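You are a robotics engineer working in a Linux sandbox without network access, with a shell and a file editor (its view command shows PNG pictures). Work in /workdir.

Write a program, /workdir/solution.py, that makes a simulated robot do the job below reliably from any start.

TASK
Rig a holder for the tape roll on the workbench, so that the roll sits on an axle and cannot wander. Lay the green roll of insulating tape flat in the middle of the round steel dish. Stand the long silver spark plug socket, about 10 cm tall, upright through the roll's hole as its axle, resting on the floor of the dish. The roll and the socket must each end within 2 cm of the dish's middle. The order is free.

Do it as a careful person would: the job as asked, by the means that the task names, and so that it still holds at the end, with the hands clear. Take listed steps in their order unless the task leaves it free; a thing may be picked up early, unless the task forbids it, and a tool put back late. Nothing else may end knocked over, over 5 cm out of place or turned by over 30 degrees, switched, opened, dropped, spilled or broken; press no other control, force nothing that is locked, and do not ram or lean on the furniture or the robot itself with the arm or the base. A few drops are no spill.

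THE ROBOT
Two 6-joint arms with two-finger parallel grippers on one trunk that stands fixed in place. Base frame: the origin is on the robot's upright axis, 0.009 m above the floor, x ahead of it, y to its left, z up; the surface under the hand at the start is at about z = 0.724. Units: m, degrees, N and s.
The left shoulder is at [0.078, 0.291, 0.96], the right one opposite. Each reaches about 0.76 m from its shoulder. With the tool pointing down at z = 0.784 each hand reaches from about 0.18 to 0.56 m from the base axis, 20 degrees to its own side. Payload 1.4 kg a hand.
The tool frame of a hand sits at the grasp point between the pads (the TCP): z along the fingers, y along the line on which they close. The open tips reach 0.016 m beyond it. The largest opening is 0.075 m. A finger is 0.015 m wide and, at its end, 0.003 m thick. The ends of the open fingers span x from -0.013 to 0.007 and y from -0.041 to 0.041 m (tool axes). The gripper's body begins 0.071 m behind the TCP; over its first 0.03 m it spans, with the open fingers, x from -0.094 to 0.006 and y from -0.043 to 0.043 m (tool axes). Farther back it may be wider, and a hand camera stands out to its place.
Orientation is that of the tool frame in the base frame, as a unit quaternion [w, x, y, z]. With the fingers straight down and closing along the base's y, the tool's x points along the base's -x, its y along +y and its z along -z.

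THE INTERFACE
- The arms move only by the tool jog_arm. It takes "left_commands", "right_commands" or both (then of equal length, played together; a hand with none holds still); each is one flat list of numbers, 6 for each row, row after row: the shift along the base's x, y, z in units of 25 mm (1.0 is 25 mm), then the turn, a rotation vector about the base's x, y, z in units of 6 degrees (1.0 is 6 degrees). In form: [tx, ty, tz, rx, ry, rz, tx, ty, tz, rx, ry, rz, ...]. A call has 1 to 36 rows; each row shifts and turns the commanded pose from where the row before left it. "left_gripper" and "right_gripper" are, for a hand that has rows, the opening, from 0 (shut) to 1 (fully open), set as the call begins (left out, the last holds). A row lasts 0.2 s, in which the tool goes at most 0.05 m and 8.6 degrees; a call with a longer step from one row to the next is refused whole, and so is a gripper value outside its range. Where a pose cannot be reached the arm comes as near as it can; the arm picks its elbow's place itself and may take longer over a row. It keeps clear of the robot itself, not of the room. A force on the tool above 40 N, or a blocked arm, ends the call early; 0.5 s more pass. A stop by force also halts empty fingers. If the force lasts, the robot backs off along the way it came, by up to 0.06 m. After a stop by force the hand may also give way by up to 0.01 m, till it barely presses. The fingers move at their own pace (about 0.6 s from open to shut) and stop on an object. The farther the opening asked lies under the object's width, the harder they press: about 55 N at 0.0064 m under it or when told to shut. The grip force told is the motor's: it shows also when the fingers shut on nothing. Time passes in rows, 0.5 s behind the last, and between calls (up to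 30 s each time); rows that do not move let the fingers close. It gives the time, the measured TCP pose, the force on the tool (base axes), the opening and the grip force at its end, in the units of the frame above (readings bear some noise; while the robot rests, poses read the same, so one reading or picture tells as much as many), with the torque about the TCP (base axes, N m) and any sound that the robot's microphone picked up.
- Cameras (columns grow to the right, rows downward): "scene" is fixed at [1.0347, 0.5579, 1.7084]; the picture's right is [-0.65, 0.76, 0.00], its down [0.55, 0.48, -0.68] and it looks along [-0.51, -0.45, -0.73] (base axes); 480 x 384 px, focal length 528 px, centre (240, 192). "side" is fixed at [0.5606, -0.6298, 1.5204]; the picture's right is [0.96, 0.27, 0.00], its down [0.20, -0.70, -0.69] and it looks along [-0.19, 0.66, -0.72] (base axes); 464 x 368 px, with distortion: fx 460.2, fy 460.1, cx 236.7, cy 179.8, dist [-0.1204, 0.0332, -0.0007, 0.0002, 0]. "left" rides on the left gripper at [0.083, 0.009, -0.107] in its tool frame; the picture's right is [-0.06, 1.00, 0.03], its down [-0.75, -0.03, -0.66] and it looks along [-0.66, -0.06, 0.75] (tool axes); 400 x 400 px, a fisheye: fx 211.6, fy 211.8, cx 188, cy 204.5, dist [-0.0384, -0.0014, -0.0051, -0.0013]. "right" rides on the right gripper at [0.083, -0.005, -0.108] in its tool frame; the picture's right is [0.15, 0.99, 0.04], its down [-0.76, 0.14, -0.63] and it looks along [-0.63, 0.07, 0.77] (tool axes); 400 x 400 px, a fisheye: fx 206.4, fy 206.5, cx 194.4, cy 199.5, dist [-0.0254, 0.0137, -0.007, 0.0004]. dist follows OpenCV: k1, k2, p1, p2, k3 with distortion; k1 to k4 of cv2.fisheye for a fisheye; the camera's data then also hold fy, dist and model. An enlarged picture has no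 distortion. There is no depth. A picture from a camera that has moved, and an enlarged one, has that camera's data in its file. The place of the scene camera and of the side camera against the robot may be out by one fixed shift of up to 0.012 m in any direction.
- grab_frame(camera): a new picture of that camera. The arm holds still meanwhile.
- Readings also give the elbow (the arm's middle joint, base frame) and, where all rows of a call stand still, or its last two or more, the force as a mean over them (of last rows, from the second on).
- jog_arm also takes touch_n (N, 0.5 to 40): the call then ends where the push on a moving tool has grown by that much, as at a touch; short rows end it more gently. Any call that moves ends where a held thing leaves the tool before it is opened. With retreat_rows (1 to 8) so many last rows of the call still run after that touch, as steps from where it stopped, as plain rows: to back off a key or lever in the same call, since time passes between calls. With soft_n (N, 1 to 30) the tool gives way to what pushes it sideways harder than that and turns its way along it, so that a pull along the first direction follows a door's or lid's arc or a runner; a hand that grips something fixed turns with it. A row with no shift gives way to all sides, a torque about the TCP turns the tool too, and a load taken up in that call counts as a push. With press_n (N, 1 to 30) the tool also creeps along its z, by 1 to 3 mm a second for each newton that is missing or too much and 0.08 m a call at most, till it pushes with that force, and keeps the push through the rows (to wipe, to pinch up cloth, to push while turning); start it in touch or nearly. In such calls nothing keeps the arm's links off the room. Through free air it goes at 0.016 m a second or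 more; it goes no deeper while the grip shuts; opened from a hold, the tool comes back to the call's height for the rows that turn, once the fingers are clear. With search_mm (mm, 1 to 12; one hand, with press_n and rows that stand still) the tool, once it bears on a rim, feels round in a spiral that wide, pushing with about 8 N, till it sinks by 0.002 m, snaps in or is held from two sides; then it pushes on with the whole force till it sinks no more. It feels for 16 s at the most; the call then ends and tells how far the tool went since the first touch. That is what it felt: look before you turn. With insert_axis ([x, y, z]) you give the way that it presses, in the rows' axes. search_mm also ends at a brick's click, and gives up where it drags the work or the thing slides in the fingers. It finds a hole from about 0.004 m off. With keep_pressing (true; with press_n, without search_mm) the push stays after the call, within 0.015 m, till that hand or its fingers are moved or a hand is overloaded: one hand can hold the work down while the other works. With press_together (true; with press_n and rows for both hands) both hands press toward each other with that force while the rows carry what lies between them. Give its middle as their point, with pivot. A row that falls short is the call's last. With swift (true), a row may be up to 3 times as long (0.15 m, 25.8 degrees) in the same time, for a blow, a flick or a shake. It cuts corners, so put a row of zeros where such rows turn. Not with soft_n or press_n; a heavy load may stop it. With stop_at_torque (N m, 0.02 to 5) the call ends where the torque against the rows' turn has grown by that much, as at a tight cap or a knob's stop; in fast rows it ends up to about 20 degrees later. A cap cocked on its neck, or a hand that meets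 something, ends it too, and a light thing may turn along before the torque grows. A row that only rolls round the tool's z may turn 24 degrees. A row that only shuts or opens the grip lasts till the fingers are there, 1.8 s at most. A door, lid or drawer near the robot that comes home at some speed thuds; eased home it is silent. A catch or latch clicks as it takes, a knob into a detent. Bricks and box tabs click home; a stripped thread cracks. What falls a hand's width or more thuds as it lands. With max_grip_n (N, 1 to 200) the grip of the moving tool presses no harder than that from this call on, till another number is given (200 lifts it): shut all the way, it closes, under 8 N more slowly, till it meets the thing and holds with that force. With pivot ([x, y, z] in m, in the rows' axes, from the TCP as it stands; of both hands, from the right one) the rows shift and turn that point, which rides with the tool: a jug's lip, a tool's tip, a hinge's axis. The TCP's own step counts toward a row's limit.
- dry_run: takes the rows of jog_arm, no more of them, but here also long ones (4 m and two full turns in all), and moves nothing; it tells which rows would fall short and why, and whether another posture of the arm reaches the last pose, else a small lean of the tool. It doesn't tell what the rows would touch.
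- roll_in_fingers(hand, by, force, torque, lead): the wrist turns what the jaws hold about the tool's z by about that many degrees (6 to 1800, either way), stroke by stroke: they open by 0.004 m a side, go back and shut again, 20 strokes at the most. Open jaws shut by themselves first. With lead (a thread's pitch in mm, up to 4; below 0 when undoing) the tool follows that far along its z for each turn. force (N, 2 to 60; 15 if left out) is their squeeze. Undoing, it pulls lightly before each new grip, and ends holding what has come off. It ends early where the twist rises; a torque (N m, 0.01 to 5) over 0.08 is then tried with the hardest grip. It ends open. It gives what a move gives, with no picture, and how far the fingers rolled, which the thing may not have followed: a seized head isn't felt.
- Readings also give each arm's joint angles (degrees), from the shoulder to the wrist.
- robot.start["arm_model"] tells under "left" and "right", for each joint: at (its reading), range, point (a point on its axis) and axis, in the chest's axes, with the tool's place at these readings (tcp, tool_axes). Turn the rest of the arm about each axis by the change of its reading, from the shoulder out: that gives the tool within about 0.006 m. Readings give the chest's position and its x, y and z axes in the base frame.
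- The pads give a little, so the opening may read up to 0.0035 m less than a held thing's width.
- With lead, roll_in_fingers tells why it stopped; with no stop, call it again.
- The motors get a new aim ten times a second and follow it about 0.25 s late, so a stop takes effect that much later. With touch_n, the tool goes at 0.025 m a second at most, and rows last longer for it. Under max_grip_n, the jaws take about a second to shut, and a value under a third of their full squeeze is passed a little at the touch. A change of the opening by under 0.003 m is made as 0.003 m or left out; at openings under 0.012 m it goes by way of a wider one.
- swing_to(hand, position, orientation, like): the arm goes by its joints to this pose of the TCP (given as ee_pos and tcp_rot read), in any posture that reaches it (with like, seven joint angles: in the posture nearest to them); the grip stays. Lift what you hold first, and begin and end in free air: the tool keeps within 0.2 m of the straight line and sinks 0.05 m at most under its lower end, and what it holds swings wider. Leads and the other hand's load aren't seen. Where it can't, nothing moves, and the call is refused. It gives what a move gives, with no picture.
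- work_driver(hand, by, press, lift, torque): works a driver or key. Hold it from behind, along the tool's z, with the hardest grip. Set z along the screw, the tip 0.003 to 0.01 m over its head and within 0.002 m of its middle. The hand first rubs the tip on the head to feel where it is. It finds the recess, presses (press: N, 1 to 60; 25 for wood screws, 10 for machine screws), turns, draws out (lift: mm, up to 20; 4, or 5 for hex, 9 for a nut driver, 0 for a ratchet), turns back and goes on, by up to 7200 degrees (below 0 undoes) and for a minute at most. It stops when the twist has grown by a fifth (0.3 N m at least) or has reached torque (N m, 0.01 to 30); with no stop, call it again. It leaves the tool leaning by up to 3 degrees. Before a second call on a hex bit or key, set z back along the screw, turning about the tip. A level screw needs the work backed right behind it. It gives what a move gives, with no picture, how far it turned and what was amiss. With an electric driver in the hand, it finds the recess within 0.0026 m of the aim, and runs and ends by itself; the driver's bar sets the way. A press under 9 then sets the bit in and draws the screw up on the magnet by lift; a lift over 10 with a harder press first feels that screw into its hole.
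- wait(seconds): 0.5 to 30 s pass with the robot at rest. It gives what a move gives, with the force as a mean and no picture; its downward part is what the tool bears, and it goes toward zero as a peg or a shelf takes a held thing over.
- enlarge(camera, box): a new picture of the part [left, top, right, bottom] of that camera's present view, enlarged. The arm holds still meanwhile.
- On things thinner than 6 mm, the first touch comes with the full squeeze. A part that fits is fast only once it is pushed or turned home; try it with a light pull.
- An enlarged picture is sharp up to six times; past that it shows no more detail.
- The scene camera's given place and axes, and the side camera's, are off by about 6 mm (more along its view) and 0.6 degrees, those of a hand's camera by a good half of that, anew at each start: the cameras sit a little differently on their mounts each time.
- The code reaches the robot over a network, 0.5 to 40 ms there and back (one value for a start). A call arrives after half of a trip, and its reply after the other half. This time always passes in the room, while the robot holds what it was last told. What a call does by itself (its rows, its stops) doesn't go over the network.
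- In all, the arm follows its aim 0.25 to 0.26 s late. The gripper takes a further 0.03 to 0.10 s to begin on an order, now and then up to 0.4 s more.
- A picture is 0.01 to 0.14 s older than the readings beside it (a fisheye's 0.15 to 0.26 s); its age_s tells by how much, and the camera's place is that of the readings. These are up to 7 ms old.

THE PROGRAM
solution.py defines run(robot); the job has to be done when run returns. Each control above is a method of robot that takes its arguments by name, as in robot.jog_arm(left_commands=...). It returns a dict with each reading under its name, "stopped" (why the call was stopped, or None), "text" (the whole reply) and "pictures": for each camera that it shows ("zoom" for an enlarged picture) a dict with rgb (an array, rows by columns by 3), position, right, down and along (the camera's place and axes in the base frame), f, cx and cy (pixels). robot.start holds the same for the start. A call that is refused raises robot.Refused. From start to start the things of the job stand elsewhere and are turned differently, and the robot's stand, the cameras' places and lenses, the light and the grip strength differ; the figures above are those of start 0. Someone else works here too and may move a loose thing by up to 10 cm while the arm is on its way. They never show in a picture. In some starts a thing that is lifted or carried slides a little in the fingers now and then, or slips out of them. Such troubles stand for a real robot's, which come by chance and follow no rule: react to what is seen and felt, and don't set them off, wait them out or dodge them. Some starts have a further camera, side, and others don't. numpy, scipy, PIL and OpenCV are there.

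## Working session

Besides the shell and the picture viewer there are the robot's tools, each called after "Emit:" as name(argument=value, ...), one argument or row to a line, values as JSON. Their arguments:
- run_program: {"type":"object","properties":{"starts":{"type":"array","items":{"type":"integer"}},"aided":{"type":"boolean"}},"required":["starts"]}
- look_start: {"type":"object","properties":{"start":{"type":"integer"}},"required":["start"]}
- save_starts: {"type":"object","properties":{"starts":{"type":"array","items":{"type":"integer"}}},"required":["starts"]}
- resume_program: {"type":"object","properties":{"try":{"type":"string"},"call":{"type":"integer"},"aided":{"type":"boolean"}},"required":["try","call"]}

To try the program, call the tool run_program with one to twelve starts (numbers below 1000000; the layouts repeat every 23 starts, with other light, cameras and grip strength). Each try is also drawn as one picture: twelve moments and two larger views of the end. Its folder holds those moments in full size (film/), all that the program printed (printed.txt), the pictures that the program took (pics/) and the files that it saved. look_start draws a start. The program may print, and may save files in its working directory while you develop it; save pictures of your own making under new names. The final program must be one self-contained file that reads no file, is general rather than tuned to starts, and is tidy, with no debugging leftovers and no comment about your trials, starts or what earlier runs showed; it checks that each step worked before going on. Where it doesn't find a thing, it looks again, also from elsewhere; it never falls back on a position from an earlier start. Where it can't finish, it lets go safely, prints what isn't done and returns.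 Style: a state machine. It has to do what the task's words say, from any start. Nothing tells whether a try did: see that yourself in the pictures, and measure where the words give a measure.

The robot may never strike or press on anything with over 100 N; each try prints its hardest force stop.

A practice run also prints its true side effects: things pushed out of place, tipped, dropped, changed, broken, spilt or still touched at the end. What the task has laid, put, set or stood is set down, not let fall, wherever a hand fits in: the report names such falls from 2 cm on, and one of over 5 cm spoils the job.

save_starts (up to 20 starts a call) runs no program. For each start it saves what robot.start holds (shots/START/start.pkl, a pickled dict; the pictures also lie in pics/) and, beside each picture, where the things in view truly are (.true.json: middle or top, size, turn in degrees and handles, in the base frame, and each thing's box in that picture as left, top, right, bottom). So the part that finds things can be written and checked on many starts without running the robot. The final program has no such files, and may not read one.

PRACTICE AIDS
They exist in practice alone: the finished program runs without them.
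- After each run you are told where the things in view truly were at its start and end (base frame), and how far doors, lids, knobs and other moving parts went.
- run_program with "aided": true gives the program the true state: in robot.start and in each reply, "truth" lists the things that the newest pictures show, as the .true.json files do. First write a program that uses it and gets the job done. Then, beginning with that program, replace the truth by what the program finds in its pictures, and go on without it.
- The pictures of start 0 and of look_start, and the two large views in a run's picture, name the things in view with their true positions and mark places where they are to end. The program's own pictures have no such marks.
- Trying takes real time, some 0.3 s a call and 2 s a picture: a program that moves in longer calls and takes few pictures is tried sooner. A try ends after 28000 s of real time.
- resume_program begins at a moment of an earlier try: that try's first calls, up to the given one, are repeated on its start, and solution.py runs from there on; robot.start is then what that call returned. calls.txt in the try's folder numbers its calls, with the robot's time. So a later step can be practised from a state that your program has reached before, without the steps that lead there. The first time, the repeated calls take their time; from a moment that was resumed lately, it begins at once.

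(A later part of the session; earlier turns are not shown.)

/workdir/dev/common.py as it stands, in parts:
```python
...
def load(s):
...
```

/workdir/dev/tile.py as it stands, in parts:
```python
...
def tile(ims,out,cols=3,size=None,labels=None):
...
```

```bash
cd /workdir && ls -la . src dev runs && cat src/a_geom.py src/b_view.py
```

```text
.:
total 64
drwxr-xr-x  8 agent agent  4096 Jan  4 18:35 .
drwxr-xr-x 22 root  root   4096 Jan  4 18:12 ..
drwxr-xr-x  2 agent agent  4096 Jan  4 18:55 dev
drwxr-xr-x  2 agent agent  4096 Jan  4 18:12 pics
drwxr-xr-x 13 agent agent  4096 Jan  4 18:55 runs
drwxr-xr-x 62 agent agent  4096 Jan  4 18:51 shots
-rw-r--r--  1 agent agent 30233 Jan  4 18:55 solution.py
drwxr-xr-x  2 agent agent  4096 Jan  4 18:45 src
drwxr-xr-x  3 agent agent  4096 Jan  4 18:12 start0

dev:
total 25856
drwxr-xr-x 2 agent agent    4096 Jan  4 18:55 .
drwxr-xr-x 8 agent agent    4096 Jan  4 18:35 ..
-rw-r--r-- 1 agent agent    4032 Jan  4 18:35 aided1.py
-rw-r--r-- 1 agent agent    5878 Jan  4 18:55 aided2.py
-rw-r--r-- 1 agent agent    1425 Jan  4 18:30 cam.py
-rw-r--r-- 1 agent agent     372 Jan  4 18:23 common.py
-rw-r--r-- 1 agent agent    3047 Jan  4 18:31 explib.py
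-rw-r--r-- 1 agent agent     820 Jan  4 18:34 fr.py
-rw-r--r-- 1 agent agent    1584 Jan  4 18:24 kin.py
-rw-r--r-- 1 agent agent    2067 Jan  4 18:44 lib.py
-rw-r--r-- 1 agent agent 4372807 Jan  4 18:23 m0.png
-rw-r--r-- 1 agent agent 4272139 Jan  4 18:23 m1.png
-rw-r--r-- 1 agent agent 4449364 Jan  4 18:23 m2.png
-rw-r--r-- 1 agent agent 4267646 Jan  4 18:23 m3.png
-rw-r--r-- 1 agent agent 4326463 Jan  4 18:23 m4.png
-rw-r--r-- 1 agent agent 4298000 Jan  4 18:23 m5.png
-rw-r--r-- 1 agent agent     876 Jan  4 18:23 mont.py
-rw-r--r-- 1 agent agent     954 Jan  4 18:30 o1.py
-rw-r--r-- 1 agent agent     548 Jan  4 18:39 o2.py
-rw-r--r-- 1 agent agent     786 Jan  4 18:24 reach.py
-rw-r--r-- 1 agent agent  386283 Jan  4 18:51 t.png
-rw-r--r-- 1 agent agent     789 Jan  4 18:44 t1.py
-rw-r--r-- 1 agent agent     723 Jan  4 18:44 t2.py
-rw-r--r-- 1 agent agent    1038 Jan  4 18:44 t3.py
-rw-r--r-- 1 agent agent    1128 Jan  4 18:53 t4.py
-rw-r--r-- 1 agent agent    1120 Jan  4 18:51 t5.py
-rw-r--r-- 1 agent agent     721 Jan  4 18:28 tile.py

runs:
total 52
drwxr-xr-x 13 agent agent 4096 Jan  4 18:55 .
drwxr-xr-x  8 agent agent 4096 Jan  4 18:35 ..
drwxr-xr-x  4 agent agent 4096 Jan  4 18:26 003_start0
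drwxr-xr-x  4 agent agent 4096 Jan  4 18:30 004_start17
drwxr-xr-x  4 agent agent 4096 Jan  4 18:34 005_start13
drwxr-xr-x  4 agent agent 4096 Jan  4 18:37 006_start0
drwxr-xr-x  4 agent agent 4096 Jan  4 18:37 006_start12
drwxr-xr-x  4 agent agent 4096 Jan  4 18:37 006_start9
drwxr-xr-x  4 agent agent 4096 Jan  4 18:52 008_start17
drwxr-xr-x  4 agent agent 4096 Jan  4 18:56 009_start0
drwxr-xr-x  4 agent agent 4096 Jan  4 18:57 009_start12
drwxr-xr-x  4 agent agent 4096 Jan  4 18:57 009_start2
drwxr-xr-x  4 agent agent 4096 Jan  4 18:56 009_start9

src:
total 40
drwxr-xr-x 2 agent agent  4096 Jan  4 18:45 .
drwxr-xr-x 8 agent agent  4096 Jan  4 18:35 ..
-rw-r--r-- 1 agent agent  1021 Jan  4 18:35 a_geom.py
-rw-r--r-- 1 agent agent 12008 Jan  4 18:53 b_view.py
-rw-r--r-- 1 agent agent  4697 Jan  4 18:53 c_find.py
-rw-r--r-- 1 agent agent  6629 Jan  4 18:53 d_hand.py
"""Lay the tape roll in the middle of the steel dish and stand the socket through it."""
import cv2
import numpy as np
from scipy import ndimage
from scipy.optimize import least_squares
from scipy.spatial.transform import Rotation

UP = np.array([0.0, 0.0, 1.0])


# ---------------------------------------------------------------- geometry

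def norm(v):
    return np.linalg.norm(v, axis=-1)


def unit(v):
    return v / (norm(v)[..., None] + 1e-12)


def turn(rotvec):
    return Rotation.from_rotvec(rotvec).as_matrix()


def turn_between(before, after):
    """Rotation vector, in base axes, that takes one orientation to the other."""
    return Rotation.from_matrix(after @ np.swapaxes(before, -1, -2)).as_rotvec()


def flat(v):
    return v * np.array([1.0, 1.0, 0.0])


def tool_axes(heading, lean):
    """Jaws level, fingers leaning from straight down toward the heading (degrees)."""
    return (turn(np.radians([0, 0, heading])) @ turn(np.radians([0, -lean, 0]))
            @ np.diag([-1.0, 1.0, -1.0]))


# ---------------------------------------------------------------- pictures

class View:
    """One picture with its camera."""

    def __init__(self, picture):
        self.rgb = picture["rgb"].astype(np.float32)
        self.eye = np.array(picture["position"], float)
        self.axes = np.array([picture["right"], picture["down"], picture["along"]], float)
        self.f = np.array([picture["f"], picture.get("fy", picture["f"])])
        self.centre = np.array([picture["cx"], picture["cy"]]) - 0.5
        self.fisheye = picture.get("model") == "fisheye"
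        self.dist = picture.get("dist")
        self.size = np.array(self.rgb.shape[1::-1])

    def distort(self, xy):
        k, r2 = self.dist, np.sum(xy * xy, axis=-1, keepdims=True)
        if k is None:
            return xy
        if self.fisheye:
            r2 = np.minimum(r2, 1.8)
            return xy * (1 + r2 * (k[0] + r2 * (k[1] + r2 * (k[2] + r2 * k[3]))))
        r2, skew = np.minimum(r2, 1.5), np.array([k[3], k[2]])
        return xy * (1 + r2 * (k[0] + r2 * (k[1] + r2 * k[4])) + 2 * (xy @ skew)[..., None]) + r2 * skew

    def project(self, points):
        v = (points - self.eye) @ self.axes.T
        if self.fisheye:
            xy = unit(v[..., :2]) * np.arctan2(norm(v[..., :2]), v[..., 2])[..., None]
        else:
            xy = v[..., :2] / np.maximum(v[..., 2:], 1e-3)
        return self.distort(xy) * self.f + self.centre

    def ray(self, pixels):
        seen = xy = (np.asarray(pixels, float) - self.centre) / self.f
        for _ in range(8):
            xy = xy + seen - self.distort(xy)
        r = norm(xy)[..., None]
        v = (unit(xy) * np.sin(r), np.cos(r)) if self.fisheye else (xy, np.ones_like(r))
        return unit(np.concatenate(v, axis=-1)) @ self.axes

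    def at_height(self, point, z):
        """Where the line of sight to the point crosses that height."""
        way = point - self.eye
        return self.eye + way * ((z - self.eye[2]) / way[..., 2])[..., None]

    def covers(self, pixels, border=0):
        inside = np.all((pixels >= border) & (pixels <= self.size - 1 - border), axis=-1)
        return inside & (norm((pixels - self.centre) / self.f) < 1.0) if self.fisheye else inside

    def box_round(self, point, radius):
        """The box of pixels that holds a ball; not so small that enlarging it shows nothing more."""
        half = np.clip(radius / self.metres_per_pixel(point), self.size.min() / 12, self.size.min() / 3)
        middle = np.clip(self.project(point), half, self.size - half)
        return [int(v) for v in np.r_[middle - half, middle + half]]

    def metres_per_pixel(self, point):
        across = unit(np.cross(point - self.eye, self.axes[1])) * 1e-3
        return 1e-3 / norm(self.project(point + across) - self.project(point))


def sample(image, pixels):
    return cv2.remap(image, np.clip(pixels, -9, 9999).astype(np.float32), None, cv2.INTER_LINEAR,
                     borderMode=cv2.BORDER_REPLICATE)


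# ---------------------------------------------------------------- shapes

# Proportions of the things, for a socket 0.1 m long; their common scale is measured.
TAPE_R, TAPE_H, CORE_R, HOLE_R = 0.0317, 0.0197, 0.0208, 0.0178
DISH_R, DISH_H, LIP_R, FLOOR_R, FLOOR_H = 0.0760, 0.0425, 0.073, 0.0645, 0.002
SOCKET_R, SOCKET_H, CROWN_R, BORE_R = 0.0143, 0.1, 0.0138, 0.0115
FOOT_R, FOOT_H, SOLE_R = 0.0136, 0.025, 0.013
JAW_OPEN = 0.075

ANY, GREEN, DARK = range(3)  # kinds of edge, by what lies on their inner side


class Body:
    """A round thing: the middle of its foot, its axis and its scale."""

    def __init__(self, foot, axis=UP, scale=1.0):
        self.foot, self.axis, self.scale = np.array(foot, float), unit(np.array(axis, float)), scale

    def at(self, height):
        return self.foot + self.axis * height * self.scale

    def moved(self, change):
        return Body(self.foot + change[:3], turn(change[3:]) @ self.axis, self.scale)

    def facing(self, eye, radius):
        """Directions toward the eye and across, and the angle at which the wall turns away."""
        toward = eye - self.foot
        toward = toward - self.axis * (toward @ self.axis)
        limb = np.arccos(min(0.99, radius * self.scale / norm(toward)))
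        return unit(toward), np.cross(self.axis, unit(toward)), limb

    def arc(self, eye, radius, height, start, end, count, kind):
        toward, across, _ = self.facing(eye, radius)
        angles = np.linspace(start, end, count)[:, None]
        outward = np.cos(angles) * toward + np.sin(angles) * across
        return self.at(height) + outward * radius * self.scale, outward, kind

    def flanks(self, eye, radius, low, high, count, kind):
        toward, across, limb = self.facing(eye, radius)
        spine = self.at(np.linspace(low, high, count)[:, None])
        outwards = [np.cos(limb) * toward + side * np.sin(limb) * across for side in (-1, 1)]
        return [(spine + out * radius * self.scale, np.tile(out, (count, 1)), kind) for out in outwards]


def tape_outline(body, eye):
    limb = body.facing(eye, TAPE_R)[2]
    return [body.arc(eye, CORE_R, TAPE_H, -3.1, 3.1, 70, -GREEN),
            body.arc(eye, HOLE_R, TAPE_H, -3.1, 3.1, 40, DARK),
            body.arc(eye, TAPE_R, TAPE_H, limb, 2 * np.pi - limb, 50, GREEN),
            body.arc(eye, TAPE_R, 0, -limb, limb, 30, GREEN),
            *body.flanks(eye, TAPE_R, 0.002, TAPE_H - 0.002, 8, GREEN)]


def dish_outline(body, eye):
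    return [body.arc(eye, DISH_R, DISH_H, 1.2, 2 * np.pi - 1.2, 70, ANY),
            body.arc(eye, LIP_R, DISH_H, -1.2, 1.2, 40, ANY),
            body.arc(eye, FLOOR_R, FLOOR_H, 1.9, 2 * np.pi - 1.9, 40, ANY)]


def socket_outline(body, eye):
    limb = body.facing(eye, SOCKET_R)[2]
    return [*body.flanks(eye, SOCKET_R, FOOT_H + 0.008, SOCKET_H - 0.002, 40, ANY),
            *body.flanks(eye, FOOT_R, 0.002, FOOT_H - 0.002, 14, ANY),
            body.arc(eye, SOLE_R, 0, -0.8 * limb, 0.8 * limb, 18, ANY),
            body.arc(eye, CROWN_R, SOCKET_H, -3.05, 3.05, 36, ANY)]


def finger_outline(rot, opening):
    """The outline of both fingertips for a body whose foot is the TCP."""
    edges = [((6.6, 2.6, 12.4), (6.6, 7.0, -11.6), 12), ((6.6, -1.2, 10.4), (6.6, 1.3, -26.6), 12),
             ((4.6, 0.0, 14.4), (-3.4, 0.0, 14.4), 5), ((-8.2, 0.0, 11.4), (-26.7, 0.0, -13.6), 14),
             ((5.9, 0.5, 14.4), (5.9, 2.0, 14.4), 3)]  # mm, tool axes, y from the pad
    lines = [(np.linspace(a, b, count) / 1000 + [0, opening / 2, 0]) * [1, side, 1] @ rot.T
             for side in (-1, 1) for a, b, count in edges]
    return lambda body, eye: [(body.foot + line, rot @ [0.3, 1, 0], ANY) for line in lines]


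# ---------------------------------------------------------------- fitting outlines to edges

class Edges:
    """The edges of a picture that run beside an outline, and how the outline moves with its body."""

    def __init__(self, view, outline, body, reach):
        curves = outline(body, view.eye)
        offsets = np.arange(-reach - 2, reach + 3)
        pixels, normals, contrast = [], [], []
        for points, outward, kind in curves:
            px = view.project(points)
            along = np.gradient(px, axis=0)
            normal = unit(along[:, ::-1] * [1, -1])
            normal *= np.sign(np.sum(normal * (view.project(points + 1e-3 * outward) - px)))
            strip = px[:, None] + offsets[:, None] * normal[:, None]
            colour = sum(sample(view.rgb, strip + t * along[:, None]) for t in (-0.4, -0.2, 0, 0.2, 0.4)) / 5
            fall = -ndimage.gaussian_filter(colour, (0.7, 1, 0), order=(0, 1, 0), mode="nearest")
            if kind == ANY:
                signal = np.sqrt(fall.mean(axis=2) ** 2 + 6 * fall.var(axis=2))
            else:
                signal = np.sign(kind) * (fall[..., 1] - fall[..., 0] if abs(kind) == GREEN else -fall.mean(axis=2))
            contrast.append(signal * view.covers(strip, 2))
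            pixels.append(px)
            normals.append(normal)
        self.curve = np.concatenate([np.full(len(px), i) for i, px in enumerate(pixels)])
        self.pixels, self.normals, c = np.vstack(pixels), np.vstack(normals), np.vstack(contrast)
        left, mid, right = c[:, 1:-3], c[:, 2:-2], c[:, 3:-1]
        usual = np.median(np.abs(c), axis=1, keepdims=True)
        floor = 0.5 + 1.2 * np.minimum(usual, np.median(usual))
        self.strength = ((mid > left) & (mid >= right) & (mid > 0)) * mid ** 2 / (mid ** 2 + 4 * floor ** 2)
        self.place = offsets[2:-2] + (right - left) / (2 * np.maximum(2 * mid - left - right, 1e-6))
        self.reach = reach
        moved = [np.vstack([points for points, _, _ in outline(body.moved(d), view.eye)]) for d in 1e-4 * np.eye(6)]
        self.slope = np.sum((view.project(np.array(moved)) - self.pixels) * self.normals, axis=2).T / 1e-4

    def search(self, start, cover, mean, stiffness, rng):
        """The change of pose that lays most of the outline on edges (cross-entropy search)."""
        rows, best = np.arange(len(self.slope)), start
        least = 0.001 * cover
        for width in np.geomspace(max(1.5, self.reach / 8), 1.2, 5):
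            taps = np.arange(-int(2 * width) - 1, int(2 * width) + 2)
            near = np.exp(ndimage.grey_dilation(np.log(self.strength + 1e-6), mode="constant", cval=-14,
                                                structure=-(taps[None] / width) ** 2 / 2))
            near = np.pad(near, ((0, 0), (1, 1)))
            tries = best + rng.standard_normal((3000, 6)) @ np.linalg.cholesky(cover).T
            tries[0] = best
            column = np.clip(tries @ self.slope.T + self.reach + 1.5, 0, near.shape[1] - 1).astype(int)
            score = near[rows, column].mean(axis=1) - 0.003 * np.sum((tries - mean) @ stiffness * (tries - mean), axis=1)
            elite = tries[np.argsort(-score)[:40]]
            best, cover = elite[0], np.cov(elite.T) + least
        return best

    def refine(self, change, mean, stiffness):
        """Least squares on the nearest edges: the change, its covariance and each point's support."""
        rows = np.arange(len(self.slope))
        for width in (2.0, 1.5, 1.2, 1.0, 1.0):
            weights = self.strength * np.exp(-(self.place - (self.slope @ change)[:, None]) ** 2 / (2 * width ** 2))
            pick = weights.argmax(axis=1)
            support = weights[rows, pick]
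            weighted = self.slope.T * support
            cover = np.linalg.inv(weighted @ self.slope + stiffness)
            change = cover @ (weighted @ np.where(support > 0, self.place[rows, pick], 0) + stiffness @ mean)
        return change, cover, support


def fit(view, outline, guess, shift, tilt, depth=None, starts=2):
    """Fit a body to a picture. The guess may be off by shift (m), by depth along the view and by tilt (degrees)."""
    sight = unit(guess.foot - view.eye)
    prior = np.diag(np.repeat([shift, np.radians(tilt)], 3) ** 2)
    prior[:3, :3] += ((depth or shift) ** 2 - shift ** 2) * np.outer(sight, sight)
    stiffness = np.linalg.inv(prior)
    swing = shift + 0.001 * tilt + 0.04 * (depth or 0) / norm(guess.foot - view.eye)
    reach = int(np.clip(2.5 * swing / view.metres_per_pixel(guess.foot), 8, 70))
    rng, bodies = np.random.default_rng(0), []
    for _ in range(starts):
        total = np.zeros(6)
        for span in (reach, max(6, reach // 3)):
            edges = Edges(view, outline, guess.moved(total), span)
            change = edges.search(np.zeros(6), prior * (span / reach) ** 2, -total, stiffness, rng)
            total += edges.refine(change, -total, stiffness)[0]
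        edges = Edges(view, outline, guess.moved(total), 8)
        change, cover, support = edges.refine(np.zeros(6), -total, stiffness)
        body = guess.moved(total + change)
        body.eye, body.cover, body.match = view.eye, cover, support.mean()
        body.matches = np.bincount(edges.curve, support) / np.bincount(edges.curve)
        bodies.append(body)
    return max(bodies, key=lambda body: body.match)
```

```bash
cd /workdir && cat src/c_find.py src/d_hand.py
```

```text
# ---------------------------------------------------------------- finding things in a whole picture

CELL = 0.0025


class Plan:
    """A grid over the bench onto which pictures are laid flat."""

    def __init__(self, middle=(0.5, 0.0), half=(0.5, 1.05)):
        xs, ys = (np.arange(m - h, m + h, CELL) for m, h in zip(middle, half))
        self.points = np.stack(np.meshgrid(xs, ys, [0.0], indexing="ij"), axis=-1)[:, :, 0]

    def lay(self, view, image, z):
        pixels = view.project(self.points + z * UP)
        return sample(image, pixels), view.covers(pixels, 1)

    def peaks(self, score, apart, count):
        tops = np.argwhere((score == ndimage.maximum_filter(score, int(apart / CELL))) & (score > 0))
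        tops = tops[np.argsort(-score[tuple(tops.T)])[:count]]
        return [(float(score[i, j]), self.points[i, j]) for i, j in tops]


def ring_kernel(inner, outer):
    """Averaging weights over a ring on the plan, and the direction of each from the middle."""
    steps = np.arange(-int(outer / CELL) - 1, int(outer / CELL) + 2) * CELL
    place = steps[:, None] + 1j * steps
    weights = np.clip((outer - abs(place)) / CELL + 0.5, 0, 1) - np.clip((inner - abs(place)) / CELL + 0.5, 0, 1) * (inner > 0)
    return weights / weights.sum(), np.angle(place)


def ring_mean(image, inner, outer):
    return cv2.filter2D(image.astype(np.float32), -1, ring_kernel(inner, outer)[0])


def warmth(view):
    """Red against blue: high on the wooden top, low on steel and on the robot."""
    rgb = cv2.GaussianBlur(view.rgb, (0, 0), 1)
    return (rgb[..., 0] - 0.3 * rgb[..., 1] - 0.7 * rgb[..., 2]) / (rgb.sum(axis=2) + 15)


def greenness(view):
    red, green, blue = cv2.split(np.log(cv2.GaussianBlur(view.rgb, (0, 0), 0.8) + 12))
    return np.minimum(green - red, green - blue)


def tape_scores(plan, view, bench, scale):
    """A green ring of the roll's size, with less green all round it."""
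    green, seen = plan.lay(view, greenness(view), bench + 0.7 * TAPE_H * scale)
    ring = ring_mean(green, CORE_R * scale, TAPE_R * scale)
    return seen * (ring - ring_mean(green, 1.3 * TAPE_R * scale, 1.7 * TAPE_R * scale)) * np.clip(0.4 + ring / 0.2, 0, 1)


def rim_votes(plan, view, z, radius):
    """For each cell, how much of a level circle round it runs along edges."""
    grey, seen = plan.lay(view, np.log(view.rgb.mean(axis=2) + 10), z)
    slope = ndimage.gaussian_filter(grey, 0.8, order=(1, 0)) + 1j * ndimage.gaussian_filter(grey, 0.8, order=(0, 1))
    grain = seen * slope ** 2 / (abs(slope) ** 2 + 0.05 ** 2)
    weights, angle = ring_kernel(radius - 0.003, radius + 0.003)
    return (cv2.filter2D(grain.real, -1, weights * np.cos(2 * angle))
            + cv2.filter2D(grain.imag, -1, weights * np.sin(2 * angle)))


def dish_scores(plan, view, bench, scale):
    """A rim of the dish's size with grey inside it and wood round it."""
    rim, radius = bench + DISH_H * scale, DISH_R * scale
    warm, seen = plan.lay(view, warmth(view), rim)
    greyer = ring_mean(warm, 1.15 * radius, 1.5 * radius) - ring_mean(warm, 0.6 * radius, 0.95 * radius)
    return seen * np.maximum(rim_votes(plan, view, rim, radius - 0.001), 0) * np.clip(0.2 + greyer / 0.06, 0, 1)


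def socket_scores(plan, view, bench, scale):
    """A dark bore at the socket's height, over two upright edges that end on wood."""
    grey = np.log(view.rgb.mean(axis=2) + 10)
    top, seen = plan.lay(view, grey + 3 * warmth(view), bench + SOCKET_H * scale)
    weights, angle = ring_kernel(0.0115 * scale, 0.016 * scale)
    sectors = [weights * np.maximum(np.cos(angle - a), 0) ** 2 for a in np.arange(6) * np.pi / 3]
    around = np.array([cv2.filter2D(top, -1, s / s.sum()) for s in sectors])
    bore = (around.min(axis=0) + around.mean(axis=0)) / 2 - ring_mean(top, 0, 0.008 * scale)
    away = unit(flat(plan.points - view.eye))
    cells = np.stack(np.meshgrid(np.arange(top.shape[1]), np.arange(top.shape[0])), axis=-1)
    upright = 0
    for height in np.linspace(0.01, 0.095, 8):
        level = plan.lay(view, grey, bench + height * scale)[0]
        slope = ndimage.gaussian_filter(level, 0.7, order=(1, 0)) + 1j * ndimage.gaussian_filter(level, 0.7, order=(0, 1))
        upright -= ((slope * (away[..., 0] - 1j * away[..., 1])) ** 2).real / (abs(slope) ** 2 + 0.02 ** 2) / 8
    aside = away[..., :2] * [1, -1] * SOCKET_R * scale / CELL
    flanks, beside = (np.mean([sample(upright, cells + side * k * aside) for side in (-1, 1)], axis=0) for k in (0.9, 1.8))
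    warm = plan.lay(view, warmth(view), bench)[0]
    wood = np.clip(ring_mean(warm, 0, 0.03) / 0.06, 0.1, 1)
    return seen * wood * np.clip(bore, 0, 1.2) * np.clip(0.2 + flanks - 0.5 * beside, 0, 1.2)


# ---------------------------------------------------------------- arms

class Trouble(Exception):
    """A step has not worked; the state machine looks again and plans anew."""


class Hand:
    """One arm: its kinematics, and moves that allow for the friction in its joints."""

    JOINTS = [0, 1, 3, 4, 5, 6]
    PLAY = np.radians([0.2, 0.65, 0.35, 0.4, 0.2, 0.25])  # lead that a joint needs to move

    def __init__(self, robot, side):
        self.robot, self.side, self.reading = robot, side, robot.start
        model = robot.start["arm_model"][side]
        chest, axes = np.array(robot.start["chest position"]), np.array(robot.start["chest axes"])
        self.q_model = np.radians(model["at"])[self.JOINTS]
        self.limits = np.radians(model["range"])[self.JOINTS]
        self.pivots = chest + np.array(model["point"])[self.JOINTS] @ axes
        self.hinges = unit(np.array(model["axis"])[self.JOINTS] @ axes)
        self.p_model = chest + np.array(model["tcp"]) @ axes
        self.r_model = Rotation.from_matrix((np.array(model["tool_axes"]) @ axes).T).as_matrix()
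        self.lead = np.zeros(6)
        self.skew = np.eye(3)  # the true hand against its reading, in tool axes
        self.home = (self.pos, self.rot)
        self.first_picture = robot.start["pictures"][side]
        first = View(self.first_picture)
        fingers = fit(first, finger_outline(self.rot, self.opening), Body(self.pos), 0.003, 0.01)
        self.lens = (first.eye - (fingers.foot if fingers.match > 0.45 else self.pos)) @ self.rot
        self.lens_axes = first.axes @ self.rot

    @property
    def pos(self):
        return np.array(self.reading[self.side + "_ee_pos"])

    @property
    def rot(self):
        return Rotation.from_quat(np.roll(self.reading[self.side + "_tcp_rot"], -1)).as_matrix() @ self.skew

    @property
    def joints(self):
        return np.radians(self.reading[self.side + "_joint angles"])[self.JOINTS]

    @property
    def opening(self):
        return self.reading[self.side + "_opening"]

    def heading_to(self, point):
        d = point - self.pivots[0]
        return np.degrees(np.arctan2(d[1], d[0]))

    def forward(self, q):
        """TCP places, orientations and Jacobians for rows of joint angles."""
        rot, shift = np.tile(np.eye(3), (len(q), 1, 1)), np.zeros((len(q), 3))
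        pivots, hinges = [], []
        for j in range(6):
            pivots.append(rot @ self.pivots[j] + shift)
            hinges.append(rot @ self.hinges[j])
            step = turn(hinges[j] * (q[:, j] - self.q_model[j])[:, None])
            rot, shift = step @ rot, np.einsum("nij,nj->ni", step, shift - pivots[j]) + pivots[j]
        pos = rot @ self.p_model + shift
        columns = [np.hstack([np.cross(h, pos - p), 0.2 * h]) for p, h in zip(pivots, hinges)]
        return pos, rot @ self.r_model @ self.skew, np.stack(columns, axis=2)

    def inverse(self, pos, rot, seed):
        """Joint angles for rows of poses, and by how much each pose is missed."""
        q = np.tile(seed, (len(pos), 1))
        low, high = self.limits[:, 0] + 0.04, self.limits[:, 1] - 0.04
        low[2] = np.radians(30)  # the elbow stays short of straight
        for _ in range(40):
            p, r, jac = self.forward(q)
            miss = np.hstack([pos - p, 0.2 * turn_between(r, rot)])
            if norm(miss).max() < 2e-5:
                break
            jac_t = np.swapaxes(jac, 1, 2)
            step = (jac_t @ np.linalg.solve(jac @ jac_t + 1e-4 * np.eye(6), miss[..., None]))[..., 0]
            q = np.clip(q + step / np.maximum(1, norm(step) / 0.4)[:, None], low, high)
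        return q, norm(miss)

    def placed(self, picture):
        """A picture of this hand's camera, with the camera where the fingers show it to be."""
        view = View(picture)
        view.eye, view.axes = self.pos + self.rot @ self.lens, self.lens_axes @ self.rot.T
        return view

    def frame(self):
        self.reading = self.robot.wait(seconds=0.5)
        return self.placed(self.robot.grab_frame(camera=self.side)["pictures"][self.side])

    def zoom(self, point, radius):
        self.reading = self.robot.wait(seconds=0.5)
        box = self.placed(self.first_picture).box_round(point, radius)
        return self.placed(self.robot.enlarge(camera=self.side, box=box)["pictures"]["zoom"])

    def level(self, seen_up):
        """Correct the hand's orientation by the axis of a thing that truly stands upright."""
        self.skew = self.skew @ turn(np.cross(seen_up, UP) @ self.rot)

    def jog(self, rows, **options):
        options[self.side + "_commands"] = [float(x) for x in np.ravel(rows)]
        self.reading = self.robot.jog_arm(**options)
        if any("out of reach" in key for key in self.reading):
            self.lead[:] = 0
            raise Trouble(f"the {self.side} arm fell short")
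        if self.reading["stopped"]:
            self.lead[:] = 0
            raise Trouble(f"the {self.side} arm was stopped: {self.reading['stopped']}")

    def grip(self, width, rows=4, **options):
        options[self.side + "_gripper"] = float(np.clip(width / JAW_OPEN, 0, 1))
        self.jog(np.zeros((rows, 6)), **options)

    def move(self, pos, rot, speed=0.15):
        """One straight move. Each joint is led by its play in the way that it has to go."""
        before = self.joints
        (now, goal), _ = self.inverse(np.array([self.pos, pos]), np.array([self.rot, rot]), before)
        way = goal - now
        share = np.clip(np.abs(way) / np.radians(0.25), 0, 1) ** 2
        lead = self.lead + share * (np.sign(way) * self.PLAY - self.lead)
        p, r, _ = self.forward(np.array([now + self.lead, goal + lead]))
        shift, twist = p[1] - p[0], np.degrees(turn_between(r[0], r[1]))
        count = int(min(36, 1 + max(norm(shift) / (0.2 * speed), norm(twist) / 5)))
        ease = np.diff(-np.cos(np.linspace(0, np.pi, count + 1))) / 2
        self.jog(np.outer(ease, np.r_[shift / 0.025, twist / 6]))
        went = self.joints - before
        lead = np.clip(lead + way - went, -self.PLAY, self.PLAY)
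        slid = np.abs(went) > np.radians(0.15)
        self.lead = np.where(slid, 0.4 * lead + 0.6 * np.sign(went) * self.PLAY, lead)

    def settle(self, pos, rot, across=0.0012, upright=0.003, tries=6):
        """Move, and correct until the readings are within the given distances."""
        for _ in range(tries):
            miss = pos - self.pos
            if (norm(flat(miss)) < across and abs(miss[2]) < upright
                    and norm(turn_between(self.rot, rot)) < 0.025):
                return
            self.move(pos, rot)
```

```bash
cd /workdir && cat dev/lib.py dev/common.py dev/tile.py dev/aided2.py
```

```text
import glob
from common import *
from tile import tile
for _f in sorted(glob.glob('/workdir/src/[a-y]_*.py')): exec(compile(open(_f).read(),_f,'exec'))
np.set_printoptions(linewidth=200,suppress=True,precision=4)
def draw(v,outline,b,im=None,col=(255,0,255),k=1):
    if im is None: im=cv2.resize(v.rgb.astype(np.uint8),None,fx=k,fy=k,interpolation=cv2.INTER_CUBIC)
    for p,_,_ in outline(b,v.eye):
        for u in (v.project(p)+.5)*k-.5:
            if np.abs(u).max()<5000: cv2.circle(im,(int(round(u[0])),int(round(u[1]))),0,col,-1)
    return im
def tscale(T):
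    T={t['name']:t for t in T.values()}
    d=T['steel parts dish']['size']; return (d[0]+d[1]+T['spark plug socket']['size'][2])/(0.1562+0.1522+0.1)
def tbody(t,s): return Body(t['centre'][:2]+[t['foot_top_z'][0]],UP,s)
TAPE,DISH,SOCK='insulating tape','steel parts dish','spark plug socket'
def calibrate(items,make,x0,sig,iters=4,minmatch=.5):
    """items: (view, extra, guess, shift, tilt); make(x,extra)->outline"""
    x=np.array(x0,float); sig=np.ones(len(x))*sig
    for it in range(iters):
        A=np.diag(sig**-2.); bb=(np.array(x0)-x)/sig**2; res=[];B=[]
        for v,extra,g,sh,ti in items:
            o=make(x,extra); b=fit(v,o,g,sh,ti); B.append(b)
            if b.match<minmatch: continue
            e=Edges(v,o,b,6); spread=np.r_[np.ones(3)*sh,np.radians(np.ones(3)*ti)]
            wts=e.strength*np.exp(-e.place**2/(2*2.0**2)); k=wts.argmax(1); rows=np.arange(len(k)); w=wts[rows,k]; r=np.where(w>0,e.place[rows,k],0)
            J=np.array([np.sum((v.project(np.vstack([c[0] for c in make(x+d,extra)(b,v.eye)]))-e.pixels)*e.normals,1)/1e-5 for d in 1e-5*np.eye(len(x))]).T
            S=e.slope; Hpp=(S.T*w)@S+np.diag(spread**-2.); Hpx=(S.T*w)@J; gp=(S.T*w)@r-np.r_[b.foot-g.foot,np.cross(g.axis,b.axis)]/spread**2
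            K=np.linalg.solve(Hpp,Hpx).T
            A+=(J.T*w)@J-K@Hpx; bb+=(J.T*w)@r-K@gp; res.append((np.sqrt((w*r*r).sum()/w.sum()),b.match))
        x+=np.linalg.solve(A,bb); print(it,len(res),len(items),np.mean(res,0),(x*1000).round(2))
    return x,B
import pickle, json, glob, os, numpy as np
def load(s):
    d=pickle.load(open(f'/workdir/shots/{s}/start.pkl','rb'))
    T={}
    for f in glob.glob(f'/workdir/shots/{s}/pics/*.true.json'):
        cam=os.path.basename(f)[4:-10]
        for t in json.load(open(f))['things']:
            T.setdefault(t['name'],dict(t,boxes={}))['boxes'][cam]=t.get('box')
    return d,T
import cv2,numpy as np,sys
def tile(ims,out,cols=3,size=None,labels=None):
    h=max(i.shape[0] for i in ims); w=max(i.shape[1] for i in ims)
    rows=(len(ims)+cols-1)//cols
    M=np.zeros((rows*h,cols*w,3),np.uint8)
    for k,i in enumerate(ims):
        if i.ndim==2: i=np.dstack([i]*3)
        y,x=k//cols*h,k%cols*w
        M[y:y+i.shape[0],x:x+i.shape[1]]=i
        if labels: cv2.putText(M,str(labels[k]),(x+4,y+14),0,0.5,(255,255,0),1)
    if size: M=cv2.resize(M,None,fx=size,fy=size,interpolation=cv2.INTER_AREA)
    cv2.imwrite(out,M[...,::-1])
if __name__=='__main__':
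    fs=sys.argv[3:]
    tile([cv2.imread(f)[...,::-1] for f in fs],sys.argv[1],int(sys.argv[2]),labels=[f.split('/')[-1][:-4] for f in fs])
import pickle
N=dict(tape='insulating tape',dish='steel parts dish',sock='spark plug socket')
def run(robot):
    T={}; log=[]; F=open('log.txt','w')
    np.set_printoptions(precision=4,suppress=True)
    def pr(*a): print(*a,file=F); F.flush()
    def upd(r):
        for t in r.get('truth',[]): T[t['name']]=t
    upd(robot.start); state=dict(tag='survey',h=None)
    class Spy:
        start=robot.start
        def __getattr__(s,n):
            f=getattr(robot,n)
            def g(**k):
                r=f(**k); upd(r); h=state['h']
                if n in('grab_frame','enlarge'):
                    log.append(dict(tag=state['tag'],cam=k['camera'],zoom=n=='enlarge',pic=list(r['pictures'].values())[0],T={k:dict(v) for k,v in T.items()},guess=state.get('guess'),
                      **(dict(side=h.side,pos=h.pos,rot=h.rot,opening=h.opening,lens=h.lens,lens_axes=h.lens_axes,skew=h.skew) if h else {})))
                return r
            return g
    rb=Spy()
    H={s:Hand(rb,s) for s in('left','right')}
    om=Hand.move
    def mv(s,p,R,**k):
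        om(s,p,R,**k); pr('   mv',p.round(3),((s.pos-p)*1000).round(1),np.degrees(turn_between(R,s.rot)).round(1),s.reading[s.side+'_contact_force'],s.opening)
    Hand.move=mv
    C=lambda n:np.array(T[N[n]]['centre'])
    z0=T[N['dish']]['foot_top_z'][0]; L=T[N['sock']]['size'][2]; d=T[N['dish']]['size']; sc=(d[0]+d[1]+L)/.4084
    FX={c:View(robot.start['pictures'][c]) for c in('scene','side')}
    P=Plan()
    for c,v in FX.items():
        for k,f,ap,n,hh,rad in(('tape',tape_scores,.06,1,.01,.06),('dish',dish_scores,.1,2,.03,.11),('sock',socket_scores,.04,3,.05,.07)):
            for a,p in P.peaks(f(P,v,z0,sc),ap,n):
                state.update(tag='survey_'+k,guess=(a,p+z0*UP)); rb.enlarge(camera=c,box=v.box_round(p+(z0+hh)*UP,rad))
    def look(tag,h,c,half,fixed=0):
        state.update(tag=tag,h=h)
        v=h.frame()
        if half: v=h.zoom(c,half)
        if fixed:
            for cam in FX: rb.enlarge(camera=cam,box=FX[cam].box_round(c,fixed))
        pr(tag,h.pos,h.opening,{k:(T[n]['centre'],T[n]['tilt']) for k,n in N.items()}); return v
    def choose(a,b,z,leans):
        for lean in leans:
            for h in H.values():
                P=np.array([[a[0],a[1],z],[b[0],b[1],z]]); R=np.array([tool_axes(h.heading_to(p),lean) for p in P])
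                q,m=h.inverse(P,R,h.joints)
                if m.max()<1e-3 and q[:,2].min()>np.radians(45):
                    o=H['left' if h.side=='right' else 'right']; sg=1 if o.side=='left' else -1
                    o.move(np.r_[o.pos[:2],max(o.pos[2],z0+.18)],o.rot); o.move(np.array([.27,sg*.47,z0+.26]),tool_axes(sg*20,20))
                    return h,lean
        raise Trouble('no plan')
    def lower(h,p,R):
        for k in range(25):
            z=h.pos[2]
            if z<p[2]+0.001: break
            h.move(np.r_[p[:2],max(p[2],z-0.008)],R)
            stall=stall+1 if k and z-h.pos[2]<0.001 else 0
            if stall>=2: break
    def see_tape(tag,h,half):
        v=look(tag,h,C('tape'),half); Q=Plan(C('tape')[:2],(.12,.12))
        a,p=Q.peaks(tape_scores(Q,v,z0,sc),.06,1)[0]
        b=fit(v,tape_outline,Body(p+z0*UP,UP,sc),.005,4,.015)
        foot=(b.foot-h.pos)@h.rot
        if b.match>.6: h.level(b.axis)
        foot=h.pos+h.rot@foot
        pr('   tape fit',b.match,np.degrees(b.axis[:2]),(foot-C('tape')+[0,0,.01*sc])*1000); return foot
    try:
        h,lean=choose(C('tape'),C('dish'),z0+.02,range(30,52,3)); pr(h.side,lean)
        R=tool_axes(h.heading_to(C('tape')),lean)
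        h.move(np.r_[h.pos[:2],max(h.pos[2],z0+.18)],h.rot)
        for k in range(2):
            h.move(np.r_[C('tape')[:2],z0+.16],R); t=see_tape('tape_high',h,0)
            h.move(t+.06*UP,R); t1=see_tape('tape_low',h,0.07)
            if norm(t1-t)<.02: break
            h.move(t+.16*UP,R)
        t=t1; h.settle(t+.045*UP,R)
        lower(h,t+.008*UP,R); look('tape_down',h,C('tape'),0); pr('   height',h.pos-t)
        h.move(h.pos+[0,0,.002],R)
        h.grip(0,rows=7,max_grip_n=30); see_tape('tape_grip',h,0)
        h.move(np.r_[h.pos[:2],z0+.15],R)
        R=tool_axes(h.heading_to(C('dish')),lean)
        h.move(np.r_[C('dish')[:2],z0+.15],R); look('dish_high',h,C('dish'),0)
        off=flat(h.pos-C('tape'))
        h.settle(np.r_[C('dish')[:2],z0+.10]+off,R); look('dish_low',h,C('dish'),0,.1)
        lower(h,np.r_[C('dish')[:2],z0]+off,R); look('dish_down',h,C('dish'),0)
        h.grip(h.opening+.012); h.move(np.r_[h.pos[:2],z0+.15],R); see_tape('placed',h,0.09)
        h,lean=choose(C('sock'),C('dish'),z0+L-.02,range(35,62,3)); pr(h.side,lean)
        h.grip(1)
        R=tool_axes(h.heading_to(C('sock')),lean)
        h.move(np.r_[h.pos[:2],max(h.pos[2],z0+.18)],h.rot)
        for k in range(2):
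            c=C('sock')
            h.move(np.r_[c[:2],z0+L+.09],R); look('sock_high',h,C('sock'),0.08)
            h.move(np.r_[c[:2],z0+L+.05],R); look('sock_low',h,C('sock'),0.07)
            if norm(c-C('sock'))<.01: break
        lower(h,np.r_[C('sock')[:2],z0+L-.02]+off,R); look('sock_down',h,C('sock'),0)
        h.grip(0,rows=7,max_grip_n=200); look('sock_grip',h,C('sock'),0.065)
        h.move(np.r_[h.pos[:2],z0+L+.06],R)
        R=tool_axes(h.heading_to(C('dish')),lean)
        h.move(np.r_[C('tape')[:2],z0+L+.06],R); look('ins_high',h,h.pos-[0,0,.065],0.1,.1)
        for hh in(.03,.012):
            p=h.pos+np.r_[(C('tape')-C('sock'))[:2],T[N['tape']]['foot_top_z'][1]+hh-T[N['sock']]['foot_top_z'][0]]
            h.settle(p,R); look('ins_low',h,h.pos-[0,0,.045],0.08,0.08)
        p=h.pos+flat(C('tape')-C('sock')); h.settle(p,R)
        lower(h,p-[0,0,.045],R); look('ins_down',h,C('sock'),0)
        h.grip(.05); h.move(np.r_[h.pos[:2],z0+.2],R); look('end',h,C('sock'),0.09,0.1)
    except Trouble as e: pr(e); print(e)
    pickle.dump((robot.start,log),open('log.pkl','wb'))
```

```bash
cd /workdir && cat > dev/v1.py <<'E'
import sys; sys.path.insert(0,'/workdir/dev')
from lib import *
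ims=[];lab=[]
for s in (12,2):
    st,log=pickle.load(open(f'/workdir/runs/009_start{s}/log.pkl','rb'))
    for i,l in enumerate(log):
        if l['tag'].startswith(('ins','placed','end','sock')) and l['zoom'] and l['cam'] in('left','right'):
            ims.append(cv2.resize(l['pic']['rgb'],(400,400),interpolation=cv2.INTER_AREA)); lab.append(f"{s} {i} {l['tag']}"); print(l['pic']['rgb'].shape,end='')
tile(ims,'/workdir/dev/t.png',4,labels=lab)
E
python dev/v1.py
```

```text
(400, 400, 3)(400, 400, 3)(400, 400, 3)(400, 400, 3)(400, 400, 3)(400, 400, 3)(400, 400, 3)(400, 400, 3)(400, 400, 3)(400, 400, 3)(400, 400, 3)(400, 400, 3)(400, 400, 3)(400, 400, 3)(400, 400, 3)(400, 400, 3)
```

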